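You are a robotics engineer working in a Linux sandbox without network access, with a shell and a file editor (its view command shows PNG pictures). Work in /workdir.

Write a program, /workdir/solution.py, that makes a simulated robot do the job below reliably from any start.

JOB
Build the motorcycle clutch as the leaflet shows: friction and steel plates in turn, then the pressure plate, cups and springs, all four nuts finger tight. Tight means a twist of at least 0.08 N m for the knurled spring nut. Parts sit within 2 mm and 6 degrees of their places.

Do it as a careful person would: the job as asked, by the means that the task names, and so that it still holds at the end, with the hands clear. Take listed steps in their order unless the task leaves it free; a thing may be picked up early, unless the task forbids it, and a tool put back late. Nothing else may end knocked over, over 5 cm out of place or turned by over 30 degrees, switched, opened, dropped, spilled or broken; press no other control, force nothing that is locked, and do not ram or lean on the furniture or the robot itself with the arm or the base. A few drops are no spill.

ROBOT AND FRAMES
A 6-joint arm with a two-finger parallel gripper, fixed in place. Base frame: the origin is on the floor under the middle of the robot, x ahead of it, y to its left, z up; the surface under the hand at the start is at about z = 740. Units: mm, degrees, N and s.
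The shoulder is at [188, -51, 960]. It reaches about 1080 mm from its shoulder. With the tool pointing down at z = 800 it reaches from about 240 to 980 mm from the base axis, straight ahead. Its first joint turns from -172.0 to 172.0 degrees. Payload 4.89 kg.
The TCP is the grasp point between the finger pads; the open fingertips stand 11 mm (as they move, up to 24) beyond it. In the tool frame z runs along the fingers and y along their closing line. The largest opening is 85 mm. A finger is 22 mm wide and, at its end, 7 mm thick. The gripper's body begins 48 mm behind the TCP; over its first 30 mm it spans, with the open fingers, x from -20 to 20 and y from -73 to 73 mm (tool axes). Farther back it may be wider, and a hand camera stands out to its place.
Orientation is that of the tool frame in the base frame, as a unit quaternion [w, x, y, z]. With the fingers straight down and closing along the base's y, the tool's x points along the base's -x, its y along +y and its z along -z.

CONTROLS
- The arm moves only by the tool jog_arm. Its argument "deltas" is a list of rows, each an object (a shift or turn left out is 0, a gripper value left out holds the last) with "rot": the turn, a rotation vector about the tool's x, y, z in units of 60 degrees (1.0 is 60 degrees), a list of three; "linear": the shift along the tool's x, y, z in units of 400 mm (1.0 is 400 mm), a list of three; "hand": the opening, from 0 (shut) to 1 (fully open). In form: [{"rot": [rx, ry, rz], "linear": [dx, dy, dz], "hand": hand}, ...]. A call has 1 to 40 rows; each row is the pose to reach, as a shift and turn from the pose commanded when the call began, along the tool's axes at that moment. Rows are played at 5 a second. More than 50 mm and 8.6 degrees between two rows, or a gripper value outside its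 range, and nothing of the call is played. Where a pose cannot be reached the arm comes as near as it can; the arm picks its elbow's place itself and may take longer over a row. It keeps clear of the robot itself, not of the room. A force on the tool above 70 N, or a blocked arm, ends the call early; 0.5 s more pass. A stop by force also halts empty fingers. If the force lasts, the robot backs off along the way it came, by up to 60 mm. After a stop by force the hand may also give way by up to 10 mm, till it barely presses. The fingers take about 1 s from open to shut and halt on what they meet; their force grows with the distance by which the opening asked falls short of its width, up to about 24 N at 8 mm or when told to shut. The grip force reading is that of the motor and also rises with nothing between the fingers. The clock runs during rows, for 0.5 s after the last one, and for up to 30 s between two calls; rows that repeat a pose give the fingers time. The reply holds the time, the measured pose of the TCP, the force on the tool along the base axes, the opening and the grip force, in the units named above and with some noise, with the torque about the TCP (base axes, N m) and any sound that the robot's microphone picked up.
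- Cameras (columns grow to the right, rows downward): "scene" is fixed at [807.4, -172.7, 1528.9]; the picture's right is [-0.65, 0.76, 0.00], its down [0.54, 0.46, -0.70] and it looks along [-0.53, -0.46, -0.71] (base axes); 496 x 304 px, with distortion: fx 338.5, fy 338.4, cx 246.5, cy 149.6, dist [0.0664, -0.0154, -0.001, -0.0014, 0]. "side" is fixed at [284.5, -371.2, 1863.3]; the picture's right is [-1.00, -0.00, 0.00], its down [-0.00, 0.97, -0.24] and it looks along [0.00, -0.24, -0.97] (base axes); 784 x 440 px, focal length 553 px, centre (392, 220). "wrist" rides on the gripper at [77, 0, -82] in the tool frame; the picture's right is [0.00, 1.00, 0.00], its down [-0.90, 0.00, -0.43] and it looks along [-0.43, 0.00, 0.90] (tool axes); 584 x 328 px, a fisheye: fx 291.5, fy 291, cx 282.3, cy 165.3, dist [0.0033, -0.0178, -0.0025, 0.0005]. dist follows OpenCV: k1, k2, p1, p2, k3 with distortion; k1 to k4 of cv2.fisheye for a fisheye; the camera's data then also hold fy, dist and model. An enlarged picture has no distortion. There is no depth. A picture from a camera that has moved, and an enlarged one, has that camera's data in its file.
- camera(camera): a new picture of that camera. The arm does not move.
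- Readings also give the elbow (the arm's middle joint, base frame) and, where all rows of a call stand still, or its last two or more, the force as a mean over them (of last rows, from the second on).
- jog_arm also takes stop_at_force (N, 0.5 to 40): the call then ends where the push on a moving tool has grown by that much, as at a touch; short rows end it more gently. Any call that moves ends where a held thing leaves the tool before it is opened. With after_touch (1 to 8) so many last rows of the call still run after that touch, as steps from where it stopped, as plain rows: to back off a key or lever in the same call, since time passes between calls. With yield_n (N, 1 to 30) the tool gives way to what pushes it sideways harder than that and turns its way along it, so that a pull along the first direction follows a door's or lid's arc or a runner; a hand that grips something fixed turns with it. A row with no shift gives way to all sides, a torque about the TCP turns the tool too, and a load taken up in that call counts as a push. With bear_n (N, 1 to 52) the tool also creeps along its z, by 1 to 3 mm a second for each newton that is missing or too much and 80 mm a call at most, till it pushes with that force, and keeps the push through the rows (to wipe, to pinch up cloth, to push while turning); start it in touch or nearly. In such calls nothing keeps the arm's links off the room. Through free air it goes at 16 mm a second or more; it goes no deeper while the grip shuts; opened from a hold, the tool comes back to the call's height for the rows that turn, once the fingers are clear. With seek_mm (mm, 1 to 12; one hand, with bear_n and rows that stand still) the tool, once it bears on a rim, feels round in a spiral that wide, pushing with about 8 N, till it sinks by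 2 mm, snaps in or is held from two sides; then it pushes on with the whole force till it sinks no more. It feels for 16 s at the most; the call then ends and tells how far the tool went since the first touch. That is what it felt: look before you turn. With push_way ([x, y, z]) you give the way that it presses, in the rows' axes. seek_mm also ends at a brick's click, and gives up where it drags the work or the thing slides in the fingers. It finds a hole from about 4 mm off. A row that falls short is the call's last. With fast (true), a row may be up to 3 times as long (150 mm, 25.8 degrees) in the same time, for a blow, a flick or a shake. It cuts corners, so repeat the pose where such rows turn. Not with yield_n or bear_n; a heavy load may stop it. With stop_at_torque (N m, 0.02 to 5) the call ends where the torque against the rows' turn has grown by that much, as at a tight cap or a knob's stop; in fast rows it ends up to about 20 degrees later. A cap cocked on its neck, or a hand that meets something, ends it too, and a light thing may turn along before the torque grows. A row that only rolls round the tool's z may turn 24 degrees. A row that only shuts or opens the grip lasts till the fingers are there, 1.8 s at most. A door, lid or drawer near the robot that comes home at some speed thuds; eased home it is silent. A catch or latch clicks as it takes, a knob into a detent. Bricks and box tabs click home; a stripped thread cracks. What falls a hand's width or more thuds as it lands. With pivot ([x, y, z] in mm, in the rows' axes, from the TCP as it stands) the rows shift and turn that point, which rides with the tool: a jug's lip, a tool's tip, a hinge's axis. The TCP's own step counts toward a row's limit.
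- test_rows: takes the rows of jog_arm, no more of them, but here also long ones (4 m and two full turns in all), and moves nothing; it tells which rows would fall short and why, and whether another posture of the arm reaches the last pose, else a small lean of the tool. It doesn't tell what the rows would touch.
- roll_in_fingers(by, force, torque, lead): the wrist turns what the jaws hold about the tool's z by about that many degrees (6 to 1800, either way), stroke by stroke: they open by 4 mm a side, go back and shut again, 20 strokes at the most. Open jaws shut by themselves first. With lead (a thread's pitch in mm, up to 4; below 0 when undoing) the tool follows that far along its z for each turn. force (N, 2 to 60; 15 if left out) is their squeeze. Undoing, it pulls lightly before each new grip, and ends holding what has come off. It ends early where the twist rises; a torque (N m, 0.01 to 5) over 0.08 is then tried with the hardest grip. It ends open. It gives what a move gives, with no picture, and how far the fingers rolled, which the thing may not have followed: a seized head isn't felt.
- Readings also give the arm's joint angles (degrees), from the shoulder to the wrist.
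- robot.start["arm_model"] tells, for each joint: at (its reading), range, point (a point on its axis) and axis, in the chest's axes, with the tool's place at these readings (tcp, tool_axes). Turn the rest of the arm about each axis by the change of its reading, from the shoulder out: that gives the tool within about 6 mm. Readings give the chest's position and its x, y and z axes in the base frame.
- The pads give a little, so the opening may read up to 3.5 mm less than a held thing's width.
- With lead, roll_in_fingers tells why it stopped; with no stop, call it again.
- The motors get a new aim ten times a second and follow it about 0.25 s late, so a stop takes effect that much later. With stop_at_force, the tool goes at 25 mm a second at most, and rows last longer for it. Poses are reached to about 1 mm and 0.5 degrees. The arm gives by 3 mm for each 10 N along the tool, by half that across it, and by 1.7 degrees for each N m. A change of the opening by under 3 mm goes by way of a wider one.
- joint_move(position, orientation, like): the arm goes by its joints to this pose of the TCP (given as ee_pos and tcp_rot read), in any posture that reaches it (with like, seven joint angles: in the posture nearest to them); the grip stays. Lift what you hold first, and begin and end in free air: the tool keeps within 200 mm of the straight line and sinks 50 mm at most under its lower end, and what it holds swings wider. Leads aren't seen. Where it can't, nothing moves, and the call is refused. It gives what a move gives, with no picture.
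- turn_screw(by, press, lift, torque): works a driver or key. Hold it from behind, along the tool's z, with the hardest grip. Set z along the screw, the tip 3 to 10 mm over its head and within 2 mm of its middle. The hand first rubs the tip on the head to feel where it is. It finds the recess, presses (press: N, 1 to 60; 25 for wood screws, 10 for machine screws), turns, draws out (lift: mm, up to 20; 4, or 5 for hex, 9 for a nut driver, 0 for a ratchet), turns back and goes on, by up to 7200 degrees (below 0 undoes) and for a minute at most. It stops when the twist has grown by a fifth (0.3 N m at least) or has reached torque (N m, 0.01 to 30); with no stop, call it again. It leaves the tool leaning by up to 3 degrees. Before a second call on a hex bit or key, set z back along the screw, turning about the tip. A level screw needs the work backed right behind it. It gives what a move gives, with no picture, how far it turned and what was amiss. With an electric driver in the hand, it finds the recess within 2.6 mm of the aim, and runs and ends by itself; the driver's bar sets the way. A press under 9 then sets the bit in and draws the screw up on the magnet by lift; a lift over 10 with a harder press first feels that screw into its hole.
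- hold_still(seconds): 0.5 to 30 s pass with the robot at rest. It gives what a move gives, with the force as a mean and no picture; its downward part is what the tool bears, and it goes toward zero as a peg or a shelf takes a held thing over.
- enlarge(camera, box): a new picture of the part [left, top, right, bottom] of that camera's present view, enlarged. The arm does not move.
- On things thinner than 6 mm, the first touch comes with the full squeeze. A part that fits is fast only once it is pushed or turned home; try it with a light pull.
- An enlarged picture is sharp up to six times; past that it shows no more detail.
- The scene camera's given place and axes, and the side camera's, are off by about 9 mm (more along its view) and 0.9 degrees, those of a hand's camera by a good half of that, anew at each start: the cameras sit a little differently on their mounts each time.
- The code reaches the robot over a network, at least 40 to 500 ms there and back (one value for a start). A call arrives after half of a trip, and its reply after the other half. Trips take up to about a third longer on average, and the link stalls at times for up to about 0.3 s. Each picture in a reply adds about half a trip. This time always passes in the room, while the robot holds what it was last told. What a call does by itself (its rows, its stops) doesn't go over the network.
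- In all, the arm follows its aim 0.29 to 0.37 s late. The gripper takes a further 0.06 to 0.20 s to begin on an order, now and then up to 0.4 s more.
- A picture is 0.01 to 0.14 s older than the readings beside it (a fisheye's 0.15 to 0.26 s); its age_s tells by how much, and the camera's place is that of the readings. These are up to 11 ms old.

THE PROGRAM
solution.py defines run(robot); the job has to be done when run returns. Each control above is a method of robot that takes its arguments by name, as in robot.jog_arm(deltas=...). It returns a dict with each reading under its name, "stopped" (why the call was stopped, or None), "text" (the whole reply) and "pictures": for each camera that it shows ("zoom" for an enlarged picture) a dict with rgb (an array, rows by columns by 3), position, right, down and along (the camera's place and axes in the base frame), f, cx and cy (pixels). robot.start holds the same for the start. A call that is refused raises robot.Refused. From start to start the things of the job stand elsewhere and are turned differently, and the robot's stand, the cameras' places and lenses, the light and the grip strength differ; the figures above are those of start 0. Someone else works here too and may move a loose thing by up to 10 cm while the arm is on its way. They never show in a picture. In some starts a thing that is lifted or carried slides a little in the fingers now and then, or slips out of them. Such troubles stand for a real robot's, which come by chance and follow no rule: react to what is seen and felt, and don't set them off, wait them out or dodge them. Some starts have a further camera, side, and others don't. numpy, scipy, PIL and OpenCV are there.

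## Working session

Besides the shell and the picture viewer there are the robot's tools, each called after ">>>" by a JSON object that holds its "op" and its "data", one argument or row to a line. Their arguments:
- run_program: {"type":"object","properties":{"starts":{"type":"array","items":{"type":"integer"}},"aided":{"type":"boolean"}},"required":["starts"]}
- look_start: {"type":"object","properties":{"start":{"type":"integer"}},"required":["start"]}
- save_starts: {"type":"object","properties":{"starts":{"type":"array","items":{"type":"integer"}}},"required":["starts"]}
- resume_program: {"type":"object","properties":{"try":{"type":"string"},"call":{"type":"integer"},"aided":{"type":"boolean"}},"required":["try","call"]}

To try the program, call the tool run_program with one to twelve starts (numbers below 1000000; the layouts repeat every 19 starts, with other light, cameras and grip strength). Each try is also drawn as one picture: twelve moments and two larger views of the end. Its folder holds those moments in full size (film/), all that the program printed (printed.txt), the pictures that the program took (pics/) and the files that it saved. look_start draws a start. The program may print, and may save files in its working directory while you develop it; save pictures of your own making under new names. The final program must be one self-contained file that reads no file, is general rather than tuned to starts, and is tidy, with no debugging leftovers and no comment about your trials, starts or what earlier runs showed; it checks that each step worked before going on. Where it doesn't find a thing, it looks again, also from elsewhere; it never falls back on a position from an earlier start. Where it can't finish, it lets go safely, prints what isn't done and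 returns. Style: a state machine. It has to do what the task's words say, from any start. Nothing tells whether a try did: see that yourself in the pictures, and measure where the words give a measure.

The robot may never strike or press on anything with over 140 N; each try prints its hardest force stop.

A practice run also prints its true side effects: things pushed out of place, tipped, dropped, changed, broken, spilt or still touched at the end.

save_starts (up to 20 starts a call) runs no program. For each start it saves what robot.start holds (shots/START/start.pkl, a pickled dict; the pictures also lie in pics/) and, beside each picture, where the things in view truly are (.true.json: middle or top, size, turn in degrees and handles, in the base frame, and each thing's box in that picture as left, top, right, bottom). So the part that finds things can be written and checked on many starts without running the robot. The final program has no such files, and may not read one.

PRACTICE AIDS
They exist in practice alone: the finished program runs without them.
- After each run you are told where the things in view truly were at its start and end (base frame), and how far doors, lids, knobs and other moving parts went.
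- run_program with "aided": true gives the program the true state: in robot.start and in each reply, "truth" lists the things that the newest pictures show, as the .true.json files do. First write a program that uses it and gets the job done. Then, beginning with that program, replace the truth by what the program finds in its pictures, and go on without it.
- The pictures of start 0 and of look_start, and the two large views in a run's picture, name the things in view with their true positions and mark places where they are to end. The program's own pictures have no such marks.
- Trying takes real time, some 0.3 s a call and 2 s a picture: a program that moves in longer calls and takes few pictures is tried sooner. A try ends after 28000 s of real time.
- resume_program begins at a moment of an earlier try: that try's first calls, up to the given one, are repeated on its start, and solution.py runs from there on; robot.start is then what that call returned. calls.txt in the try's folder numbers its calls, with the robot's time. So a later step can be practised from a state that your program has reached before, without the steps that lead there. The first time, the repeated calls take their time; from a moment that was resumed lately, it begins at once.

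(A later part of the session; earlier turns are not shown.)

View /workdir/v/a.png

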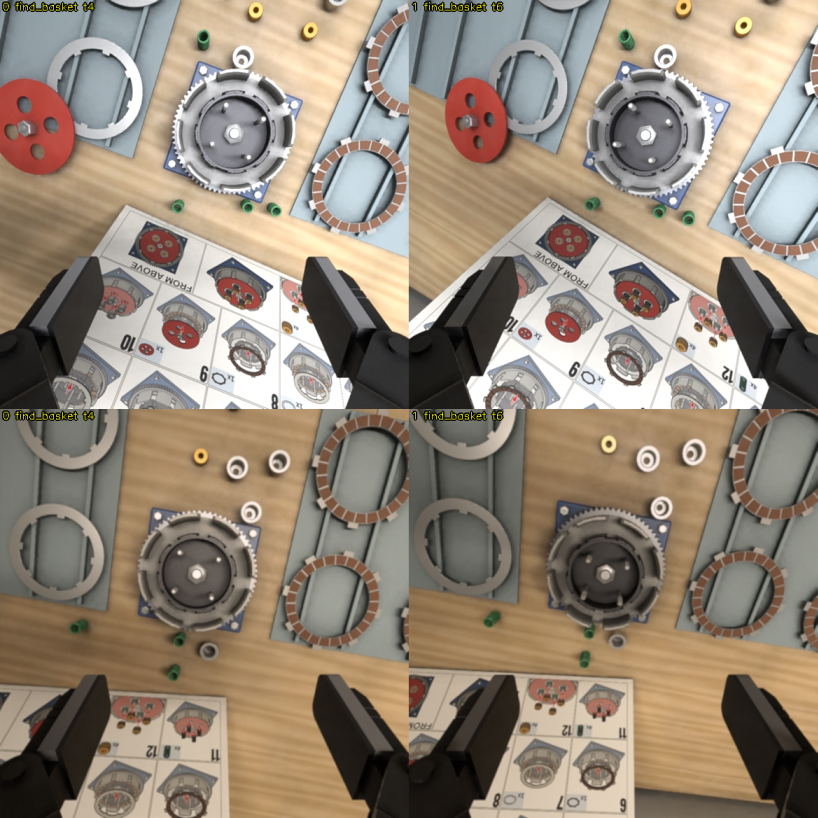

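```bash
cd /workdir; wc -l src/*.py dev/*.py; cat src/10_geometry.py src/20_robot_model.py
```

```text
    90 src/10_geometry.py
    88 src/20_robot_model.py
   294 src/30_vision.py
   123 src/40_basket.py
   191 src/50_parts.py
   194 src/55_finding.py
   225 src/60_bench.py
    68 src/65_places.py
   167 src/70_arm.py
   374 src/80_job.py
    64 dev/base.py
    26 dev/e1.py
    33 dev/e2.py
    18 dev/e3.py
    64 dev/e4.py
    55 dev/geo.py
    17 dev/k1.py
    16 dev/k2.py
    20 dev/kin.py
    53 dev/lib.py
    30 dev/m1.py
    24 dev/m2.py
    20 dev/m3.py
    41 dev/m4.py
    14 dev/mont.py
   100 dev/rec.py
    16 dev/sv.py
     8 dev/t1.py
    26 dev/t10.py
    21 dev/t11.py
    14 dev/t12.py
    11 dev/t13.py
     8 dev/t14.py
    17 dev/t15.py
    13 dev/t16.py
    11 dev/t2.py
    34 dev/t3.py
    22 dev/t4.py
     6 dev/t5.py
    13 dev/t6.py
     9 dev/t7.py
    19 dev/t8.py
    23 dev/t9.py
  2680 total
"""Builds the motorcycle clutch: plates, pressure plate, cups, springs and nuts.

The hand camera is calibrated on the clutch basket; every part is then found by fitting its
edges in enlarged pictures, on the bench, in the fingers and again in its place.
Units are mm, degrees, N and N m; poses are 4 x 4 matrices in the base frame.
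"""
import copy
import itertools

import cv2
import numpy as np
from scipy.optimize import least_squares
from scipy.spatial import cKDTree
from scipy.spatial.transform import Rotation

UP = np.array([0.0, 0.0, 1.0])
ROUGH_BENCH_Z = 740.0


class Trouble(Exception):
    """A step did not work; the state machine looks again and has another go."""


# ---------------------------------------------------------------- geometry

def turn(vector):
    return Rotation.from_rotvec(vector, degrees=True).as_matrix()


def turn_vector(matrix):
    return Rotation.from_matrix(matrix).as_rotvec(degrees=True)


def rot_z(angle):
    return turn([0.0, 0.0, angle])


def heading(angle):
    return np.array([np.cos(np.radians(angle)), np.sin(np.radians(angle)), 0.0])


def bearing(vector):
    return float(np.degrees(np.arctan2(vector[1], vector[0])))


def wrap(angle, period=360.0):
    return (angle + period / 2) % period - period / 2


def pose(position=(0.0, 0.0, 0.0), rotation=None):
    frame = np.eye(4)
    frame[:3, 3] = position
    if rotation is not None:
        frame[:3, :3] = rotation
    return frame


def inverse(frame):
    return pose(-frame[:3, :3].T @ frame[:3, 3], frame[:3, :3].T)


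def apply(frame, points):
    return np.asarray(points, float) @ frame[:3, :3].T + frame[:3, 3]


def shifted(frame, offset):
    return pose(frame[:3, 3] + offset, frame[:3, :3])


def tilt_of(frame):
    return float(np.degrees(np.arccos(np.clip(frame[2, 2], -1, 1))))


def yaw_of(frame):
    return bearing([frame[0, 0] + frame[1, 1], frame[1, 0] - frame[0, 1]])


def span(a, b):
    """Horizontal distance between two points."""
    return float(np.hypot(a[0] - b[0], a[1] - b[1]))


def between(a, b, share):
    rotation = a[:3, :3] @ turn(turn_vector(a[:3, :3].T @ b[:3, :3]) * share)
    return pose(a[:3, 3] + (b[:3, 3] - a[:3, 3]) * share, rotation)


def tool_down(yaw, lean=0.0):
    """Tool axes with the fingers down, closing across `yaw`, leaning about the closing line."""
    return rot_z(yaw) @ np.diag([-1.0, 1.0, -1.0]) @ turn([0.0, lean, 0.0])


# ---------------------------------------------------------------- the robot's shape and reach

SHOULDER = np.array([60.0, 0.0, 960.0])
UPPER_ARM, FOREARM, SIDE_OFFSET, WRIST_OFFSET, TOOL_LENGTH = 425.0, 392.0, 134.0, 100.0, 242.0
POST = np.array([-97.0, -168.0])
MAX_OPENING, FINGER_HALF = 85.0, 11.0


def tip_length(opening):
    """How far the fingertips stand beyond the TCP."""
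    return 11.0 + np.sqrt(57.5 ** 2 - (opening / 2 - 5.5) ** 2) - 44.1


def finger_boxes(opening):
    """The gripper as boxes (half width, inner y, outer y, near z, far z) of its +y side."""
    y, tip = opening / 2, tip_length(opening)
    return [(11.0, y, y + 7.5, tip - 38, tip),
            (8.0, y, y + 15.0, tip - 38, tip - 6),
            (20.0, max(y - 8, 0.0), y + 24.0, tip - 60, tip - 36),
            (15.0, y, 0.5 * y + 52.0, tip - 85, tip - 43)]


def hand_boxes(opening, squeezed):
    """The same for the whole hand, with the room that the fingers close over, as (low, high)."""
    reach = tip_length(squeezed) - tip_length(opening)
    boxes = [[(-half, min(inner, squeezed / 2), near), (half, outer, far + reach)]
             for half, inner, outer, near, far in finger_boxes(opening)]
    return np.array(boxes + [[(-38, -73, -80), (38, 73, -48)], [(50, -30, -115), (105, 30, -65)],
                             [(-65, -65, -310), (65, 65, -80)]], float)


def box_corners(boxes):
    """The corners of the boxes and of their mirror images in y."""
    corners = np.array([corner for box in boxes for corner in itertools.product(*box.T)])
    return np.vstack([corners, corners * [1, -1, 1]])


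def arm_coordinates(frames):
    """Per pose: first joint, wrist radius, TCP height, two leans and the last joint."""
    frames = np.asarray(frames).reshape(-1, 4, 4)
    x, z = frames[:, :3, 0], frames[:, :3, 2]
    wrist = frames[:, :3, 3] - z * TOOL_LENGTH - SHOULDER
    radius = np.sqrt(np.maximum(wrist[:, 0] ** 2 + wrist[:, 1] ** 2 - SIDE_OFFSET ** 2, 1.0))
    first = np.arctan2(wrist[:, 1], wrist[:, 0]) - np.arctan2(SIDE_OFFSET, radius)
    outward = np.stack([np.cos(first), np.sin(first), 0 * first], 1)
    left = np.cross(UP, outward)
    link = np.cross(z, left)
    link /= np.linalg.norm(link, axis=1, keepdims=True)
    pitch = np.arctan2(link[:, 2], (link * outward).sum(1))
    roll = np.arcsin(np.clip((z * left).sum(1), -1, 1))
    last = np.arctan2((np.cross(x, link) * z).sum(1), -(link * x).sum(1))
    return np.stack([np.degrees(first), radius, frames[:, 2, 3],
                     np.degrees(pitch), np.degrees(roll), np.degrees(last)], 1)


def frames_from(coordinates):
    """The inverse of arm_coordinates."""
    first, radius, height, pitch, roll, last = np.atleast_2d(coordinates).T
    base = Rotation.from_euler('z', first[:, None], degrees=True).as_matrix()
    hand = Rotation.from_euler('YXZ', np.stack([-pitch, -roll, last], 1), degrees=True).as_matrix()
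    frames = np.tile(np.eye(4), (len(first), 1, 1))
    frames[:, :3, :3] = base @ tool_down(0) @ hand
    frames[:, :3, 3] = (SHOULDER + base[:, :, 0] * radius[:, None] + base[:, :, 1] * SIDE_OFFSET
                        + frames[:, :3, 2] * TOOL_LENGTH)
    frames[:, 2, 3] = height
    return frames


def reach_margin(frames):
    """Per pose, roughly in mm: room to the arm's limits and to the post on its stand."""
    frames = np.asarray(frames).reshape(-1, 4, 4)
    first, radius, height, pitch, _, last = arm_coordinates(frames).T
    out = radius - WRIST_OFFSET * np.cos(np.radians(pitch))
    up = (height - frames[:, 2, 2] * TOOL_LENGTH - SHOULDER[2]
          - WRIST_OFFSET * np.sin(np.radians(pitch)))
    distance = np.hypot(out, up)
    cosine = (UPPER_ARM ** 2 + distance ** 2 - FOREARM ** 2) / (2 * UPPER_ARM * distance)
    elbow = UPPER_ARM * np.cos(np.arctan2(up, out) + np.arccos(np.clip(cosine, -1, 1)))
    share = np.linspace(0, 1, 15)
    along = elbow[:, None] + (out - elbow)[:, None] * share
    post = POST - SHOULDER[:2]
    c, s = np.cos(np.radians(first))[:, None], np.sin(np.radians(first))[:, None]
    gap = np.hypot(post[0] * c + post[1] * s - along, post[1] * c - post[0] * s - 7.0)
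    past_post = (gap - 102.0 - 10.0 * np.minimum(1, 8 * share)).min(1)
    return np.min([past_post, UPPER_ARM + FOREARM - 7.0 - distance, out - 160.0,
                   2 * (168.0 - abs(last)), 5 * (first + 142.0), 5 * (165.0 - first)], 0)
```

```bash
cd /workdir; cat src/30_vision.py src/40_basket.py
```

```text
# ---------------------------------------------------------------- pictures

def camera_frame(picture):
    axes = np.stack([picture['right'], picture['down'], picture['along']], 1).astype(float)
    u, _, v = np.linalg.svd(axes)
    return pose(np.asarray(picture['position'], float), u @ v)


def lens_project(picture, points):
    """Pixels of points given in the camera's own frame."""
    x, y, z = points[..., 0], points[..., 1], points[..., 2]
    k = picture.get('dist')
    if picture.get('model') == 'fisheye':
        radius = np.maximum(np.hypot(x, y), 1e-9)
        angle = np.arctan2(radius, z)
        scale = angle * np.polyval([k[3], k[2], k[1], k[0], 1.0], angle ** 2) / radius
    else:
        scale = 1 / np.maximum(z, 1e-3)
        if k is not None:
            square = np.minimum((x * x + y * y) * scale ** 2, 1.5)
            scale = scale * (1 + k[0] * square + k[1] * square ** 2)
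    return np.stack([picture['cx'] + picture['f'] * x * scale,
                     picture['cy'] + picture.get('fy', picture['f']) * y * scale], -1)


def sample(image, pixels, border=cv2.BORDER_REPLICATE):
    pixels = np.asarray(pixels, np.float32)
    grid = pixels if pixels.ndim == 3 else pixels[None]
    values = cv2.remap(image, grid[..., 0], grid[..., 1], cv2.INTER_LINEAR, borderMode=border)
    return values if pixels.ndim == 3 else values[0]


class View:
    """A picture with its camera's pose; for the hand camera also with the tool's pose."""

    def __init__(self, picture, mount_error=None, tool=None, opening=0.0, tint=1.0):
        self.picture = picture
        self.given = camera_frame(picture)
        self.camera = self.given if mount_error is None else self.given @ mount_error
        self.tool = tool
        self.opening = opening
        balanced = np.minimum(np.asarray(picture['rgb']) / tint, 255 / np.max(tint))
        self.rgb = cv2.GaussianBlur(balanced.astype(np.float32), (0, 0), 0.7)
        self.free = self._outside_hand()
        self._fields = {}

    def _outside_hand(self):
        free = np.zeros(self.rgb.shape[:2], np.uint8)
        free[2:-2, 2:-2] = 1
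        if self.tool is not None:
            for (half, inner, outer, near, far), side in itertools.product(
                    finger_boxes(self.opening), (-1, 1)):
                corners = itertools.product((-half, half + 1), (side * (inner - 0.5), side * (outer + 1)),
                                            (near, far + 0.5))
                pixels = np.clip(self.project(apply(self.tool, list(corners))), -2e4, 2e4)
                cv2.fillConvexPoly(free, cv2.convexHull(pixels.astype(np.int32)), 0)
        return free

    @property
    def origin(self):
        return self.camera[:3, 3]

    def from_tool(self):
        """The same view with the tool frame in place of the base frame."""
        view = copy.copy(self)
        view.camera, view.tool = inverse(self.tool) @ self.camera, np.eye(4)
        return view

    def edge_field(self, blur):
        """Per pixel, the way an edge runs there (as a doubled angle), scaled by its clarity."""
        level = int(round(2 * np.log2(max(blur, 0.5))))
        if not self._fields:
            light = cv2.GaussianBlur(np.log(self.rgb + 20), (0, 0), 0.8)
            gx, gy = cv2.Sobel(light, -1, 1, 0) / 8, cv2.Sobel(light, -1, 0, 1) / 8
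            size = (gx * gx + gy * gy).mean(2) + 0.02 ** 2
            self._fields[None] = (np.dstack([(gx * gx - gy * gy).mean(2), (2 * gx * gy).mean(2)])
                                  * (self.free / size)[..., None])
        if level not in self._fields:
            self._fields[level] = cv2.GaussianBlur(self._fields[None], (0, 0), 2 ** (level / 2))
        return self._fields[level]

    def project(self, points):
        return lens_project(self.picture, (np.asarray(points, float) - self.origin) @ self.camera[:3, :3])

    def pixels_per_mm(self, point):
        return self.picture['f'] / max((point - self.origin) @ self.camera[:3, 2], 1.0)

    def sees(self, points):
        return sample(self.free, self.project(points), cv2.BORDER_CONSTANT) > 0

    def hues(self, points):
        return hues(sample(self.rgb, self.project(points)))


class Chart:
    """A view redrawn as seen from straight above a plane."""

    def __init__(self, view, frame, half, step):
        self.frame, self.step = frame, step
        self.count = int(half / step)
        ticks = np.arange(-self.count, self.count + 1) * step
        self.x, self.y = np.meshgrid(ticks, ticks)
        pixels = view.project(apply(frame, np.stack([self.x, self.y, 0 * self.x], -1)))
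        shrink = step * view.pixels_per_mm(frame[:3, 3])
        source = cv2.GaussianBlur(view.rgb, (0, 0), 0.4 * shrink) if shrink > 1.5 else view.rgb
        self.rgb = sample(source, pixels)
        self.seen = sample(view.free, pixels, cv2.BORDER_CONSTANT) > 0

    def grid(self, half):
        ticks = np.arange(-int(half / self.step), int(half / self.step) + 1) * self.step
        return np.meshgrid(ticks, ticks)


def correlate(image, kernel):
    return cv2.filter2D(image.astype(np.float32), -1, kernel.astype(np.float32),
                        borderType=cv2.BORDER_CONSTANT)


def peaks(score, floor, spacing):
    """(score, row, column) of the local maxima, best first."""
    size = 2 * int(spacing) + 1
    rows, columns = np.nonzero((score >= cv2.dilate(score, np.ones((size, size)))) & (score > floor))
    return sorted(zip(score[rows, columns].tolist(), rows, columns), reverse=True)


def shares(rgb):
    """Each channel's share of the brightness."""
    return np.moveaxis((rgb + 4) / (rgb.sum(-1, keepdims=True) + 12), -1, 0)


def hues(rgb):
    """How much redder than green and how much greener than blue, and how light."""
    red, green, blue = np.moveaxis(rgb + 4, -1, 0)
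    return np.log(red / green), np.log(green / blue), green


def soft(value, low, high):
    return np.clip((value - low) / (high - low), 0, 1)


# ---------------------------------------------------------------- edge models and their fitting

def arc(radius, z, start=0.0, end=360.0, count=48):
    """Edge samples, each a point and its tangent."""
    angle = np.radians(start + (end - start) * (np.arange(count) + 0.5) / count)
    c, s, way = np.cos(angle), np.sin(angle), np.sign(end - start)
    return np.stack([radius * c, radius * s, 0 * c + z, -s * way, c * way, 0 * c], 1)


def line(start, end, count):
    start, way = np.array(start, float), np.subtract(end, start)
    points = start + np.outer((np.arange(count) + 0.5) / count, way)
    return np.hstack([points, np.tile(way / np.linalg.norm(way), (count, 1))])


def moved(frame, edges):
    return np.hstack([apply(frame, edges[:, :3]), edges[:, 3:] @ frame[:3, :3].T])


def around(edges, count, start=0.0):
    edges = np.vstack(edges)
    return np.vstack([moved(pose(rotation=rot_z(start + 360 * k / count)), edges) for k in range(count)])


def edge_pixels(view, edges):
    """Where the edge samples lie in the picture, and their normals there."""
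    pixels = view.project(edges[:, :3])
    way = view.project(edges[:, :3] + 0.1 * edges[:, 3:]) - pixels
    way /= np.maximum(np.linalg.norm(way, axis=1, keepdims=True), 1e-9)
    return pixels, np.stack([-way[:, 1], way[:, 0]], 1)


def find_edges(view, edges, reach):
    """Seeks each edge along its normal: the pixels found, the normals, and which were found."""
    pixels, normals = edge_pixels(view, edges)
    steps = np.arange(-np.ceil(reach) - 1.5, np.ceil(reach) + 1.51, 0.5)
    across = pixels[:, None] + normals[:, None] * steps[None, :, None]
    along = (normals[:, ::-1] * [1, -1])[:, None]
    profile = sum(sample(view.rgb, across + along * offset) for offset in (-1.5, 0, 1.5)) / 3
    change, steps = profile[:, 2:] - profile[:, :-2], steps[1:-1]
    strength = np.linalg.norm(change, axis=2)
    middle = strength[:, 1:-1]
    crest = (middle >= strength[:, :-2]) & (middle >= strength[:, 2:])
    best = np.argmax(crest * np.sqrt(middle) * np.exp(-0.5 * (steps[1:-1] / reach) ** 2), 1) + 1
    rows = np.arange(len(best))
    before, top, after = (strength[rows, best + k] for k in (-1, 0, 1))
    offset = steps[best] + 0.25 * (before - after) / np.minimum(before - 2 * top + after, -1e-6)
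    found = crest[rows, best - 1] & (top > 3.0 + 0.01 * profile.mean((1, 2)))
    return pixels + normals * np.where(found, offset, 0)[:, None], normals, found


def nudged(frame, step):
    return pose(frame[:3, 3] + step[:3], turn(step[3:]) @ frame[:3, :3])


def doubled(normals):
    return np.stack([normals[:, 0] ** 2 - normals[:, 1] ** 2, 2 * normals[:, 0] * normals[:, 1]], 1)


def facing_edges(view, model, frame):
    return model.edges(apply(inverse(frame), view.origin))


def stepped_pixels(view, points, frame, steps):
    """Where points that ride on `frame` show after each of these small steps."""
    pixels = view.project(points)
    ways = [unit + 0 * points for unit in np.eye(3)]
    ways += [np.cross(np.radians(unit), points - frame[:3, 3]) for unit in np.eye(3)]
    return pixels + np.tensordot(steps, np.stack([view.project(points + way) - pixels for way in ways]), 1)


def edge_support(view, model, frame, steps, blur):
    """How well the picture bears out the model, for each small step from `frame`."""
    edges = moved(frame, facing_edges(view, model, frame))
    edges = edges[::1 + len(edges) // 300]
    values = sample(view.edge_field(blur), stepped_pixels(view, edges[:, :3], frame, steps), cv2.BORDER_CONSTANT)
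    support = values.reshape(len(steps), -1) @ doubled(edge_pixels(view, edges)[1]).ravel() / len(edges)
    if hasattr(model, 'halo'):
        halo = apply(frame, model.halo(apply(inverse(frame), view.origin)))
        support -= model.has_colour(*hues(sample(view.rgb, stepped_pixels(view, halo, frame, steps)))).mean(1)
    return support


def sweep(view, model, frame, offsets, blur=1.0):
    """The same for shifts of any length."""
    edges = moved(frame, facing_edges(view, model, frame))
    edges = edges[::1 + len(edges) // 120]
    values = sample(view.edge_field(blur), view.project(edges[None, :, :3] + offsets[:, None]),
                    cv2.BORDER_CONSTANT)
    return values.reshape(len(offsets), -1) @ doubled(edge_pixels(view, edges)[1]).ravel() / len(edges)


def search_pose(view, model, start, sigma, rounds=8, draws=400):
    """Seeks the pose within about `sigma` (mm, degrees) of `start` by narrowing random draws."""
    random = np.random.default_rng(0)
    sigma = np.asarray(sigma, float)
    mean, spread = np.zeros(6), np.diag(sigma ** 2)
    scale = view.pixels_per_mm(start[:3, 3])
    for k in range(rounds):
        steps = random.multivariate_normal(np.zeros(6), spread, draws * (4 if k == 0 else 1))
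        blur = np.clip(0.25 * scale * np.sqrt(spread[0, 0] + spread[1, 1]), 0.7, 4.0)
        score = edge_support(view, model, nudged(start, mean), steps, blur)
        score -= 0.002 * (((mean + steps) / sigma) ** 2).sum(1)
        best = steps[np.argsort(-score)[:24]]
        weight = np.linspace(1, 0.1, len(best)) ** 2
        mean = mean + np.average(best, 0, weight)
        spread = 0.9 * np.cov(best.T, aweights=weight) + 0.1 * spread
    return nudged(start, mean)


class EdgeMatch:
    """A model's visible edges, each paired with the nearest edge of a picture."""

    def __init__(self, view, model, frame, reach):
        edges = facing_edges(view, model, frame)
        seen = view.sees(apply(frame, edges[:, :3]))
        self.view, self.edges, self.in_view = view, edges[seen], seen.mean()
        self.scale = view.pixels_per_mm(frame[:3, 3])
        self.window = max(1.5, reach * max(self.scale, 2.0))
        if len(self.edges) < 12:
            self.edges = edges
        self.target, self.normals, found = find_edges(view, moved(frame, self.edges), self.window)
        self.found = found & (seen.sum() >= 12)

    def misfit(self, frame):
        return ((self.view.project(apply(frame, self.edges[:, :3])) - self.target) * self.normals).sum(1)

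    def agreement(self, frame):
        return float(np.mean(self.found & (abs(self.misfit(frame)) < max(0.9, 0.3 * self.scale))))


def fit_pose(views, model, start, sigma):
    """Fits a model's pose to the views, `sigma` (mm, degrees) holding it to `start`.

    Returns the pose and the share of the visible edges that agree with it in the last view.
    """
    frame = search_pose(views[-1], model, start, sigma)
    step = np.r_[frame[:3, 3] - start[:3, 3], turn_vector(frame[:3, :3] @ start[:3, :3].T)]
    prior = 1 / np.square(sigma)
    for reach in (0.9, 0.6, 0.5):
        matches = [EdgeMatch(view, model, frame, reach) for view in views]
        for _ in range(3):
            curve, pull = np.diag(prior), prior * step
            trials = [nudged(start, step + 0.01 * unit) for unit in np.eye(6)]
            for match in matches:
                error = match.misfit(frame)
                slope = np.stack([match.misfit(trial) - error for trial in trials]) / 0.01
                weight = match.found / (1 + (error / (0.6 * match.window)) ** 2) ** 2 / max(match.scale, 2.0)
                curve, pull = curve + (slope * weight) @ slope.T, pull + (slope * weight) @ error
            step = step - np.linalg.solve(curve, pull)
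            frame = nudged(start, step)
    return frame, matches[-1].agreement(frame)


# ---------------------------------------------------------------- the basket (origin on the bench)

FLOOR_Z, HUB_Z, WALL_Z, STUD_Z = 32.0, 55.1, 61.6, 81.6
WALL_IN, WALL_OUT, SLOT_HALF = 65.0, 70.1, 7.3
HUB_IN, GROOVE_R, SPLINE_R, GROOVE_HALF = 42.5, 45.3, 49.0, 5.45
BASE_HALF, BASE_Z, GEAR_R, GEAR_Z, STUD_CIRCLE = 75.0, 7.0, 80.0, 27.0, 30.9


def inside_basket(points):
    x, y, z = points[..., 0], points[..., 1], points[..., 2]
    r = np.hypot(x, y)
    aside = abs(r * np.sin(np.radians(wrap(np.degrees(np.arctan2(y, x)), 45.0))))
    skin = 0.3
    top = WALL_Z - 0.5 - 2 * np.maximum(0, np.maximum(WALL_IN + 2 - r, SLOT_HALF + 2.5 - aside))
    wall = (r > WALL_IN + skin) & (aside > SLOT_HALF + skin) & (z < top)
    spline = (r < SPLINE_R - skin) & (aside > GROOVE_HALF + skin) & (z < HUB_Z - 2.5)
    hub = (r > HUB_IN + skin) & (z < HUB_Z - skin) & ((r < GROOVE_R - skin) | spline)
    corner = STUD_CIRCLE / np.sqrt(2)
    stud = (np.hypot(abs(x) - corner, abs(y) - corner) < 3.3) & (z < STUD_Z - 1)
    return (r < WALL_OUT - skin) & (wall | (z < FLOOR_Z - skin)) | hub | stud


def unhidden(edges, eye, solid, length=110.0):
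    """The edges that `solid`, a test on points, does not hide from the eye."""
    way = eye - edges[:, :3]
    way /= np.linalg.norm(way, axis=1, keepdims=True)
    marks = np.arange(0.9, length, 0.9)[None, :, None]
    return edges[~solid(edges[:, None, :3] + way[:, None] * marks).any(1)]


class Basket:
    def __init__(self):
        outer, inner = (np.sqrt(r * r - SLOT_HALF ** 2) for r in (WALL_OUT, WALL_IN))
        spline = np.sqrt(SPLINE_R ** 2 - GROOVE_HALF ** 2)
        sector = [arc(WALL_IN, FLOOR_Z + 0.2, 8, 37, 8), arc(WALL_OUT, FLOOR_Z + 0.2, -4.5, 4.5, 3),
                  arc(SPLINE_R, FLOOR_Z + 0.2, 8.5, 36.5, 6), arc(HUB_IN, HUB_Z, 0, 45, 8),
                  arc(GROOVE_R, HUB_Z, -4, 4, 2)]
        for side in (-1, 1):
            slot, groove = side * SLOT_HALF, side * GROOVE_HALF
            sector += [line((outer, slot, 35), (outer, slot, 55), 4),
                       line((inner, slot, 35), (inner, slot, 55), 4),
                       line((spline, groove, 35), (spline, groove, 51), 3),
                       line((65.5, slot, FLOOR_Z), (69, slot, FLOOR_Z), 2)]
        self.all = np.vstack([around(sector, 8), arc(5.5, 47.8, count=16),
                              around([arc(1.8, STUD_Z, count=8) + [STUD_CIRCLE, 0, 0, 0, 0, 0]], 4, 45)])

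    def edges(self, eye):
        return unhidden(self.all, eye, inside_basket)


def spot_basket(view, middle, half, step):
    """Places where a dark hub stands on a blue square amid wood: (score, pose), best first."""
    chart = Chart(view, pose([middle[0], middle[1], ROUGH_BENCH_Z + BASE_Z]), half, step)
    hub = Chart(view, pose([middle[0], middle[1], ROUGH_BENCH_Z + 45]), half, step)
    red, green, blue = shares(chart.rgb)
    light = chart.rgb.mean(2)
    x, y = chart.grid(150)
    r = np.hypot(x, y)

    def mean_over(image, zone):
        return correlate(image * chart.seen, zone) / np.maximum(correlate(chart.seen, zone), 0.3 * zone.sum())

    level = mean_over(light, (r > 110) & (r < 150)) + 1
    wood = soft(red - blue, 0.04, 0.1)
    plate = soft(blue - red, 0.0, 0.12) * soft(blue - green, 0.0, 0.06) * soft(light / level, 0.9, 0.7)
    dark = soft(mean_over(hub.rgb.mean(2), (r > 18) & (r < 42)) / level, 0.75, 0.35)
    evidence = dark * mean_over(plate, (r > 75) & (r < 103)) * mean_over(wood, (r > 105) & (r < 140)) * hub.seen
    found = []
    for _, row, column in peaks(np.maximum(evidence, 0), 0.004, 80 / step)[:5]:
        near = (np.hypot(chart.x - chart.x[row, column], chart.y - chart.y[row, column]) < 20) * dark
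        best = (0.0, None)
        for yaw in np.arange(0, 90, 3.0):
            c, s, _ = heading(yaw)
            square = np.maximum(abs(x * c + y * s), abs(y * c - x * s))
            corners = (square < BASE_HALF) & (r > GEAR_R)
            border = (square > BASE_HALF + 2) & (square < BASE_HALF + 14) & (r > GEAR_R)
            window = np.s_[max(row - len(x), 0):row + len(x), max(column - len(x), 0):column + len(x)]
            score = near[window] * correlate((plate - 0.2 * wood)[window] * chart.seen[window],
                                             corners / corners.sum() - border / border.sum())
            at = np.unravel_index(score.argmax(), score.shape)
            if score[at] > best[0]:
                place = apply(chart.frame, [chart.x[window][at], chart.y[window][at], -BASE_Z])
                best = (score[at], pose(place, rot_z(yaw)))
        if best[1] is not None:
            found.append((best[0] * np.sqrt(evidence[row, column]), best[1]))
    return sorted(found, key=lambda entry: -entry[0])


def tint_of(views, fits):
    """The camera's colour cast, from the basket's bare metal floor."""
    colours = np.vstack([sample(view.rgb, view.project(apply(fit, unhidden(
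        arc(57.0, FLOOR_Z), apply(inverse(fit), view.origin), inside_basket)[:, :3])))
        for view, fit in zip(views, fits)])
    return np.median(colours / colours.mean(1, keepdims=True), 0)


def solve_mount(views, fits, model):
    """The hand camera's mount error and the basket's pose that explain all the views."""
    start = pose(fits[0][:3, 3], rot_z(yaw_of(fits[0])))
    sets = [model.edges(apply(inverse(fit), view.origin)) for view, fit in zip(views, fits)]
    sets = [edges[view.sees(apply(fit, edges[:, :3]))] for view, fit, edges in zip(views, fits, sets)]

    def unpack(v):
        return pose(v[:3], turn(v[3:6])), nudged(start, np.r_[v[6:9], 0, 0, v[9]])

    def misfit(v):
        error, basket = unpack(v)
        parts = [v[:6] / [12, 12, 12, 2, 2, 2]]
        for view, edges, (target, normals, found) in zip(views, sets, matches):
            local = apply(inverse(view.given @ error) @ basket, edges[:, :3])
            parts.append(((lens_project(view.picture, local) - target) * normals).sum(1)[found])
        return np.concatenate(parts)

    values = np.zeros(10)
    for scale in (3.0, 0.6, 0.5):
        matches = [find_edges(view, moved(fit, edges), 2.0) for view, fit, edges in zip(views, fits, sets)]
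        result = least_squares(misfit, values, loss='soft_l1' if scale > 1 else 'cauchy', f_scale=scale)
        values = result.x
        error, basket = unpack(values)
        fits = [view.camera @ inverse(view.given @ error) @ basket for view in views]
    return error, basket, float(np.median(abs(result.fun)))
```

```bash
cd /workdir; cat src/50_parts.py src/55_finding.py
```

```text
# ---------------------------------------------------------------- the parts (origin under their middle)

def ring_points(inner, outer, z, spacing=2.5):
    radii = np.linspace(inner, outer, 1 + int(np.ceil((outer - inner) / spacing)))
    return np.vstack([arc(r, z, count=max(1, int(2 * np.pi * r / spacing)))[:, :3] for r in radii])


def tube_points(radius, low, high, spacing=2.5):
    heights = np.linspace(low, high, 1 + int(np.ceil((high - low) / spacing)))
    return np.vstack([ring_points(radius, radius, z, spacing) for z in heights])


def copies(points, count, start=0.0):
    return np.vstack([points @ rot_z(start + 360 * k / count).T for k in range(count)])


class Kind:
    """What is known of one sort of part: its shape, its colour and where the fingers hold it."""
    flips, lean_sink = False, 2.5
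    sigma, seat_sigma = [1.5, 1.5, 2, 2, 2, 1.5], [1, 1, 4, 2, 2, 2]

    def colour(self, view, frame):
        """The share of the part's visible skin that has its colour."""
        points = apply(frame, self.patches(apply(inverse(frame), view.origin)))
        points = points[view.sees(points)] if len(points) else points
        if len(points) < 4:
            return 0.0
        return float(np.mean(self.has_colour(*view.hues(points))))

    @staticmethod
    def has_colour(redness, yellowness, light):
        return (abs(redness) < 0.06) & (abs(yellowness) < 0.11)


class Plate(Kind):
    period, flips, sinks = 45.0, True, (5.5, 4.0, 2.5, 1.0)

    def edges(self, eye):
        return self.outline

    def patches(self, eye):
        return arc(57.0, self.height, count=24)[:, :3]

    def contacts(self):
        """Per grip, the point between the pads, with y along their closing line."""
        middle = pose([0.0, self.grip_radius, self.height / 2])
        return [pose(rotation=rot_z(45 * k)) @ middle @ pose(rotation=rot_z(side))
                for k in range(8) for side in (0, 180)]


class FrictionPlate(Plate):
    name, radius, height, width, grip_radius = 'friction plate', 70.0, 4.0, 19.7, 59.9

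    def __init__(self):
        pad = [arc(63.2, 4.0, 2, 13, 3), arc(51.2, 4.0, 2, 13, 2)]
        pad += [line((53, side, 4.0), (62, side, 4.0), 2) for side in (-0.9, 0.9)]
        tab = [line((69.8, -5.5, 3.6), (69.8, 5.5, 3.6), 4)]
        tab += [line((64.5, side, 3.6), (69.3, side, 3.6), 3) for side in (-6.5, 6.5)]
        self.outline = np.vstack([around(pad, 24), around(tab, 8)])
        ends = np.array(list(itertools.product((66.0, 70.0), (-6.5, -2, 2, 6.5), [4.0])))
        self.shell = np.vstack([ring_points(50, 63.3, 4.0, 3.0), copies(ends, 8)])

    @staticmethod
    def has_colour(redness, yellowness, light):
        return (redness > 0.14) & (redness < 0.7) & (yellowness > 0.3 * redness) & (yellowness < 1.3 * redness)


class SteelPlate(Plate):
    name, radius, height, width, grip_radius = 'steel plate', 63.0, 2.3, 16.4, 54.6

    def __init__(self):
        z = 1.1
        sector = [arc(62.95, z, 0, 45, 11), arc(50.1, z, 7, 38, 7), line((46.4, -4, z), (46.4, 4, z), 5)]
        sector += [line((46.8, side, z), (49.4, side, z), 3) for side in (-4.5, 4.5)]
        self.outline = around(sector, 8)
        ends = np.array(list(itertools.product([46.3], (-4.5, 0, 4.5), [2.3])))
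        self.shell = np.vstack([ring_points(50, 63, 2.3, 3.0), copies(ends, 8)])


class Knob:
    """The hexagon on the pressure plate."""
    outline = around([line((8.6, -4, 15.6), (8.6, 4, 15.6), 5)], 6)

    def edges(self, eye):
        foot = around([line((9.3, -4.5, 4.2), (9.3, 4.5, 4.2), 4)], 6)
        outward = np.cross(foot[:, 3:], UP)
        return np.vstack([self.outline, foot[((eye - foot[:, :3]) * outward).sum(1) > 0]])


class PressurePlate(Kind):
    name, radius, height, width = 'pressure plate', 63.0, 22.0, 18.7
    period, sinks, lean_sink, disc, knob_top = 90.0, (4.5,), 0.3, 4.2, 15.7

    def __init__(self):
        hole = arc(10.85, self.disc, count=24) + [STUD_CIRCLE, 0, 0, 0, 0, 0]
        self.outline = np.vstack([arc(62.6, self.disc, count=96), around([hole], 4, 45)])
        self.shell = np.vstack([ring_points(12, 63, self.disc, 3.5), tube_points(10.5, 8, self.knob_top),
                                ring_points(0, 8, self.knob_top), ring_points(0, 4, self.height)])

    def edges(self, eye):
        return unhidden(self.outline, eye, lambda p: (np.hypot(p[..., 0], p[..., 1]) < 11) & (p[..., 2] < 17), 40)

    def patches(self, eye):
        return arc(50.0, self.disc, count=24)[:, :3]

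    @staticmethod
    def has_colour(redness, yellowness, light):
        return (redness > 0.25) & (yellowness < 0.3 * redness)

    def contacts(self):
        return [pose([0, 0, self.disc + 6.0], rot_z(30 + 60 * k)) for k in range(6)]


class Round(Kind):
    """A part with an axis of revolution: `tubes` (inner, outer, low, high) make up its body."""
    period, sigma, seat_sigma = 15.0, [1, 1, 0.6, 0.5, 0.5, 0.1], [0.7, 0.7, 3, 0.5, 0.5, 0.1]

    def __init__(self):
        self.circles = np.vstack([arc(r, z, count=int(8 + 2.6 * r)) for r, z in self.rims])
        self.shell = np.vstack([part for inner, outer, low, high in self.tubes for part in
                                (tube_points(outer, low, high, 2.0), ring_points(0, outer, high),
                                 ring_points(0, outer, low))])

    def solid(self, points):
        r, z = np.hypot(points[..., 0], points[..., 1]), points[..., 2]
        return np.any([(r > inner + 0.3) & (r < outer - 0.3) & (z > low + 0.2) & (z < high - 0.2)
                       for inner, outer, low, high in self.tubes], 0)

    def edges(self, eye):
        edges = [self.circles]
        off_axis = np.hypot(eye[0], eye[1])
        for radius, low, high in self.flanks:
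            count = int((high - low) * off_axis / np.linalg.norm(eye) / 2)
            for side in (-1, 1) if count and off_axis > radius else ():
                foot = radius * heading(bearing(eye) + side * np.degrees(np.arccos(radius / off_axis)))
                edges.append(line(foot + low * UP, foot + high * UP, count))
        return unhidden(np.vstack(edges), eye, self.solid, 36)

    def patches(self, eye):
        points = np.vstack([arc(r, z, count=16) for r, z in self.skin])
        return unhidden(points, eye, self.solid, 36)[:, :3]

    def contacts(self):
        return [pose([0, 0, self.grip_height], rot_z(self.period * k)) for k in range(24)]


class Cup(Round):
    name, radius, height, width, grip_height, sinks = 'cup', 13.0, 20.1, 26.0, 19.2, (4.0,)
    tubes = ((8.2, 10.1, 0.0, 18.9), (9.0, 13.0, 18.4, 20.1), (3.8, 10.1, 0.0, 1.7))
    rims = ((12.95, 20.1), (9.3, 20.1), (3.8, 1.7), (10.0, 0.5), (8.0, 1.7))
    flanks = ((10.1, 1.5, 17.5),)
    skin = ((11.2, 20.1), (6.0, 1.7), (7.0, 0.0))


class Spring(Round):
    name, radius, height, width, grip_height, sinks = 'spring', 7.8, 30.0, 15.6, 25.5, (4.5,)
    flips = True
    tubes = ((5.3, 7.8, 1.0, 29.0),)
    rims = ((7.7, 28.5), (5.4, 28.5), (7.6, 1.5), (5.4, 1.5))
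    flanks = ((7.5, 2.0, 28.0),)
    skin = ((6.6, 29.0), (6.6, 1.0), (7.7, 22.0), (7.7, 15.0), (7.7, 8.0))

    def halo(self, eye):
        """Points just outside the outline. No coil shows there, which tells an end from the coils next to it."""
        side = bearing(eye)
        near, far = (0.0, self.height) if eye[2] > self.height / 2 else (self.height, 0.0)
        return np.vstack([arc(8.2, near, side - 70, side + 70, 12), arc(8.2, far, side + 110, side + 250, 12)])[:, :3]

    @staticmethod
    def has_colour(redness, yellowness, light):
        return (redness < -0.08) & (yellowness > 0.14)


class Nut(Round):
    name, radius, height, width, grip_height, sinks = 'nut', 9.2, 12.2, 18.4, 8.8, (3.5,)
    flips = True
    tubes = ((3.3, 9.2, 1.0, 11.2), (3.6, 8.5, 0.0, 12.2))
    rims = ((8.5, 12.2), (3.7, 12.2), (8.9, 0.6), (3.7, 0.0))
    flanks = ((9.15, 1.5, 10.7),)
    skin = ((6.0, 12.2), (6.0, 0.0), (9.2, 6.0))

    @staticmethod
    def has_colour(redness, yellowness, light):
        return (redness > -0.06) & (yellowness > np.where(light > 215, 0.04, 0.36))


FRICTION, STEEL, PRESSURE = FrictionPlate(), SteelPlate(), PressurePlate()
CUP, SPRING, NUT = Cup(), Spring(), Nut()
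BASKET, KNOB = Basket(), Knob()


# ---------------------------------------------------------------- finding parts

class Part:
    """A part's kind and pose, with the view that it was last seen in."""

    def __init__(self, kind, frame, view=None, score=0.0):
        self.kind, self.frame, self.view, self.score = kind, frame, view, score
        self.failures = 0

    @property
    def middle(self):
        return apply(self.frame, [0, 0, self.kind.height / 2])

    @property
    def shell(self):
        return apply(self.frame, self.kind.shell)

    def underside(self):
        """The height of its lowest point."""
        return self.shell[:, 2].min() - self.kind.shell[:, 2].min()


class Outline:
    """A model whose edges are the same from everywhere."""

    def __init__(self, *edges):
        self.outline = np.vstack(edges)

    def edges(self, eye):
        return self.outline


RING = Outline(arc(63.0, 0.0, count=36), arc(50.6, 0.0, count=30))
DISC = Outline(arc(62.6, 0.0, count=48))
RAIL = Outline(line((-2.6, -80, 0), (-2.6, 80, 0), 40), line((2.6, 80, 0), (2.6, -80, 0), 40))
RAIL_Z, MAT_Z = 12.8, 3.5


def candidates(view, model, stance, reach, blur, floor):
    """(support, pose) wherever the model's edges show, within `reach` on the level of `stance`."""
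    step = 1.5 * blur / view.pixels_per_mm(stance[:3, 3])
    ticks = np.arange(-reach, reach, step)
    x, y = np.meshgrid(ticks, ticks)
    offsets = np.stack([x, y, 0 * x], -1)
    worth = view.sees(offsets + stance[:3, 3])
    if isinstance(model, Round):
        size = int(2 * model.radius * view.pixels_per_mm(stance[:3, 3])) | 1
        busy = cv2.blur(np.linalg.norm(view.edge_field(0.5), axis=2), (size, size))
        worth &= sample(busy, view.project(offsets + apply(stance, [0, 0, model.height / 2]))) > 0.12
    tiles = np.floor(x / 70) * 100 + np.floor(y / 70)
    score = np.zeros(x.shape, np.float32)
    for tile in np.unique(tiles[worth]):
        chosen = worth & (tiles == tile)
        middle = offsets[chosen].mean(0)
        score[chosen] = sweep(view, model, shifted(stance, middle), offsets[chosen] - middle, blur)
    return [(support, shifted(stance, offsets[row, column]))
            for support, row, column in peaks(score, floor, 10 / step)]


def best_turn(view, model, frame, angles):
    turned = [frame @ pose(rotation=rot_z(angle)) for angle in angles]
    return max(turned, key=lambda trial: sweep(view, model, trial, np.zeros((1, 3)), 1.5)[0])


def confirm(view, kind, frame, sigma):
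    """The part, if its fitted edges and its colour bear it out."""
    if kind.colour(view, frame) < 0.25:
        return None
    frame, agreement = fit_pose([view], kind, frame, sigma)
    colour = kind.colour(view, frame)
    support = sweep(view, kind, frame, np.zeros((1, 3)))[0]
    score = support * agreement * colour
    return Part(kind, frame, view, score) if agreement > 0.45 and colour > 0.4 and score > 0.15 else None


def same_place(a, b):
    return isinstance(a.kind, Round) == isinstance(b.kind, Round) and span(a.middle, b.middle) < 13


def distinct(parts):
    """The best of the parts that claim the same place."""
    kept = []
    for part in sorted(filter(None, parts), key=lambda part: -part.score):
        if not any(same_place(part, other) for other in kept):
            kept.append(part)
    return kept


def is_wood(redness, yellowness, light):
    return (redness + yellowness > 0.2) & (redness < 0.25)


def is_mat(redness, yellowness, light):
    return (redness < -0.04) & (abs(yellowness) < 0.1)


def find_plates(view, spot, reach, allowed, heights=(5.0, 15.0)):
    """Friction, steel and pressure plates that lie about level within `reach` of a spot on the bench."""
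    found = []
    for model, kinds, lift, floor in ((RING, (FRICTION, STEEL), 0.0, 0.13), (DISC, (PRESSURE,), 4.0, 0.13)):
        seen = sorted((entry for height in heights
                       for entry in candidates(view, model, pose(spot + (height + lift) * UP), reach, 2.0, floor)),
                      key=lambda entry: -entry[0])
        for (_, frame), kind in itertools.product(seen[:24], kinds):
            frame = shifted(frame, -kind.outline[0, 2] * UP)
            if (allowed(frame[:3, 3]) and kind.colour(view, frame) > 0.3
                    and not any(part and span(part.middle, frame[:3, 3]) < 16 for part in found)):
                frame = best_turn(view, kind, frame, np.arange(0, kind.period, 2.5))
                found.append(confirm(view, kind, frame, [2.5, 2.5, 6, 4, 4, 1.5]))
    return distinct(found)


def find_small(view, spot, reach, allowed, kinds=(CUP, SPRING, NUT)):
    """Cups, springs and nuts that stand upright within `reach` of a spot."""
    found = []
    for kind in kinds:
        for _, frame in candidates(view, kind, pose(spot), reach, 1.2, 0.22):
            if allowed(frame[:3, 3]):
                if is_mat(*view.hues(apply(frame, arc(kind.radius + 5, 0)[:, :3]))).mean() > 0.5:
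                    way = view.origin - frame[:3, 3]
                    frame = shifted(frame, way * MAT_Z / way[2])
                found.append(confirm(view, kind, frame, [1, 1, 0.4, 0.3, 0.3, 0.1]))
    return distinct(found)


def lying(kind):
    """The pose of a small part that lies along x with its middle over the origin."""
    foot = kind.flanks[0][0] if kind is CUP else kind.radius
    rotation = turn([0, 90 - np.degrees((kind.radius - foot) / kind.height), 0])
    return pose([-kind.height / 2, 0, foot], rotation)


def find_fallen(view, spot, reach, allowed, kind):
    """Parts of one kind in the stances that a fall leaves them in; where either end will do, the top faces the robot."""
    if isinstance(kind, Round):
        stances = [pose(rotation=rot_z(bearing(spot) + 90 + yaw)) @ lying(kind)
                   for yaw in range(0, 180 if kind.flips else 360, 15)]
        stances += [] if kind.flips else [pose(kind.height * UP, turn([180, 0, 0]))]
        model, blur, floor, sigma = kind, 1.2, 0.2, [1.5, 1.5, 2, 3, 3, 6]
    else:
        tilts = [np.zeros(3)] + [tilt * heading(yaw) for tilt, count in ((17, 8), (32, 12))
                                 for yaw in np.arange(count) * 360 / count]
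        stances = [pose(height * UP, turn(tilt)) for tilt in tilts for height in (12, 28, 44, 58, 72)
                   if height > 55 * np.sin(np.radians(np.linalg.norm(tilt)))]
        model, blur, floor, sigma = DISC if kind is PRESSURE else RING, 2.5, 0.13, [3, 3, 7, 7, 7, 2]
    seen = [entry for stance in stances for entry in candidates(view, model, shifted(stance, spot), reach, blur, floor)]
    found = []
    for _, frame in sorted(seen, key=lambda entry: -entry[0])[:150]:
        if len(found) < 25 and allowed(frame[:3, 3]) and kind.colour(view, frame) > 0.3:
            if not isinstance(kind, Round):
                frame = search_pose(view, model, frame, sigma) @ pose(-kind.outline[0, 2] * UP)
                frame = best_turn(view, kind, frame, np.arange(0, kind.period, 2.5))
            found.append(confirm(view, kind, frame, sigma))
    return distinct(found)


def find_rails(view, bench, point):
    """The poses of the rails that run over a mat near this point."""
    frame = pose([point[0], point[1], bench[2, 3] + RAIL_Z], bench[:3, :3])
    offsets = np.arange(-90, 90.1, 0.5)[:, None] * bench[:3, 0]
    support = sweep(view, RAIL, frame, offsets, 0.7).astype(np.float32)
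    rails = [shifted(frame, offsets[column]) for _, _, column in peaks(support[None], 0.22, 40)]
    sides = [line((x, -80, -8), (x, 80, -8), 30)[:, :3] for x in (-9, 9)]
    return [rail for rail in rails if all(is_mat(*view.hues(apply(rail, side))).mean() > 0.25 for side in sides)]


def find_leaflet(views, bench):
    """The middle of the leaflet's foot, with y pointing away from it, and its half width."""
    middle, half, step = bench @ pose([0, -170, 0]), 480, 3.0
    votes = 0
    for view in views:
        chart = Chart(view, middle, half, step)
        votes = votes + chart.seen * np.where(is_wood(*hues(chart.rgb)), 1.0, -1.0)
    wood = np.sign(votes).astype(np.float32)
    x, y = chart.grid(180)
    best = (0.7, None)
    for yaw in np.arange(-24, 24.1, 1.5):
        c, s, _ = heading(yaw)
        along, ahead = x * c + y * s, y * c - x * s
        bands = [(abs(along) < 150) & (ahead * side > 0) & (ahead * side < 24) for side in (1, -1)]
        score = correlate(wood, bands[0] / bands[0].sum() - bands[1] / bands[1].sum())
        score *= (abs(chart.x) < 250) & (abs(chart.y) < 90)
        at = np.unravel_index(score.argmax(), score.shape)
        if score[at] > best[0]:
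            best = (score[at], pose([chart.x[at], chart.y[at], 0], rot_z(yaw)))
    if best[1] is None:
        return None
    ticks = np.arange(-330, 331, step)
    band = apply(best[1], np.stack(np.broadcast_arrays(ticks, -np.arange(6, 30, step)[:, None], 0), -1))
    bare = ticks[sample(wood, band[..., :2] / step + chart.count).mean(0) > 0.7]
    left, right = bare[bare < -100].max(initial=-330), bare[bare > 100].min(initial=330)
    return middle @ best[1] @ pose([(left + right) / 2, 0, 0]), (right - left) / 2
```

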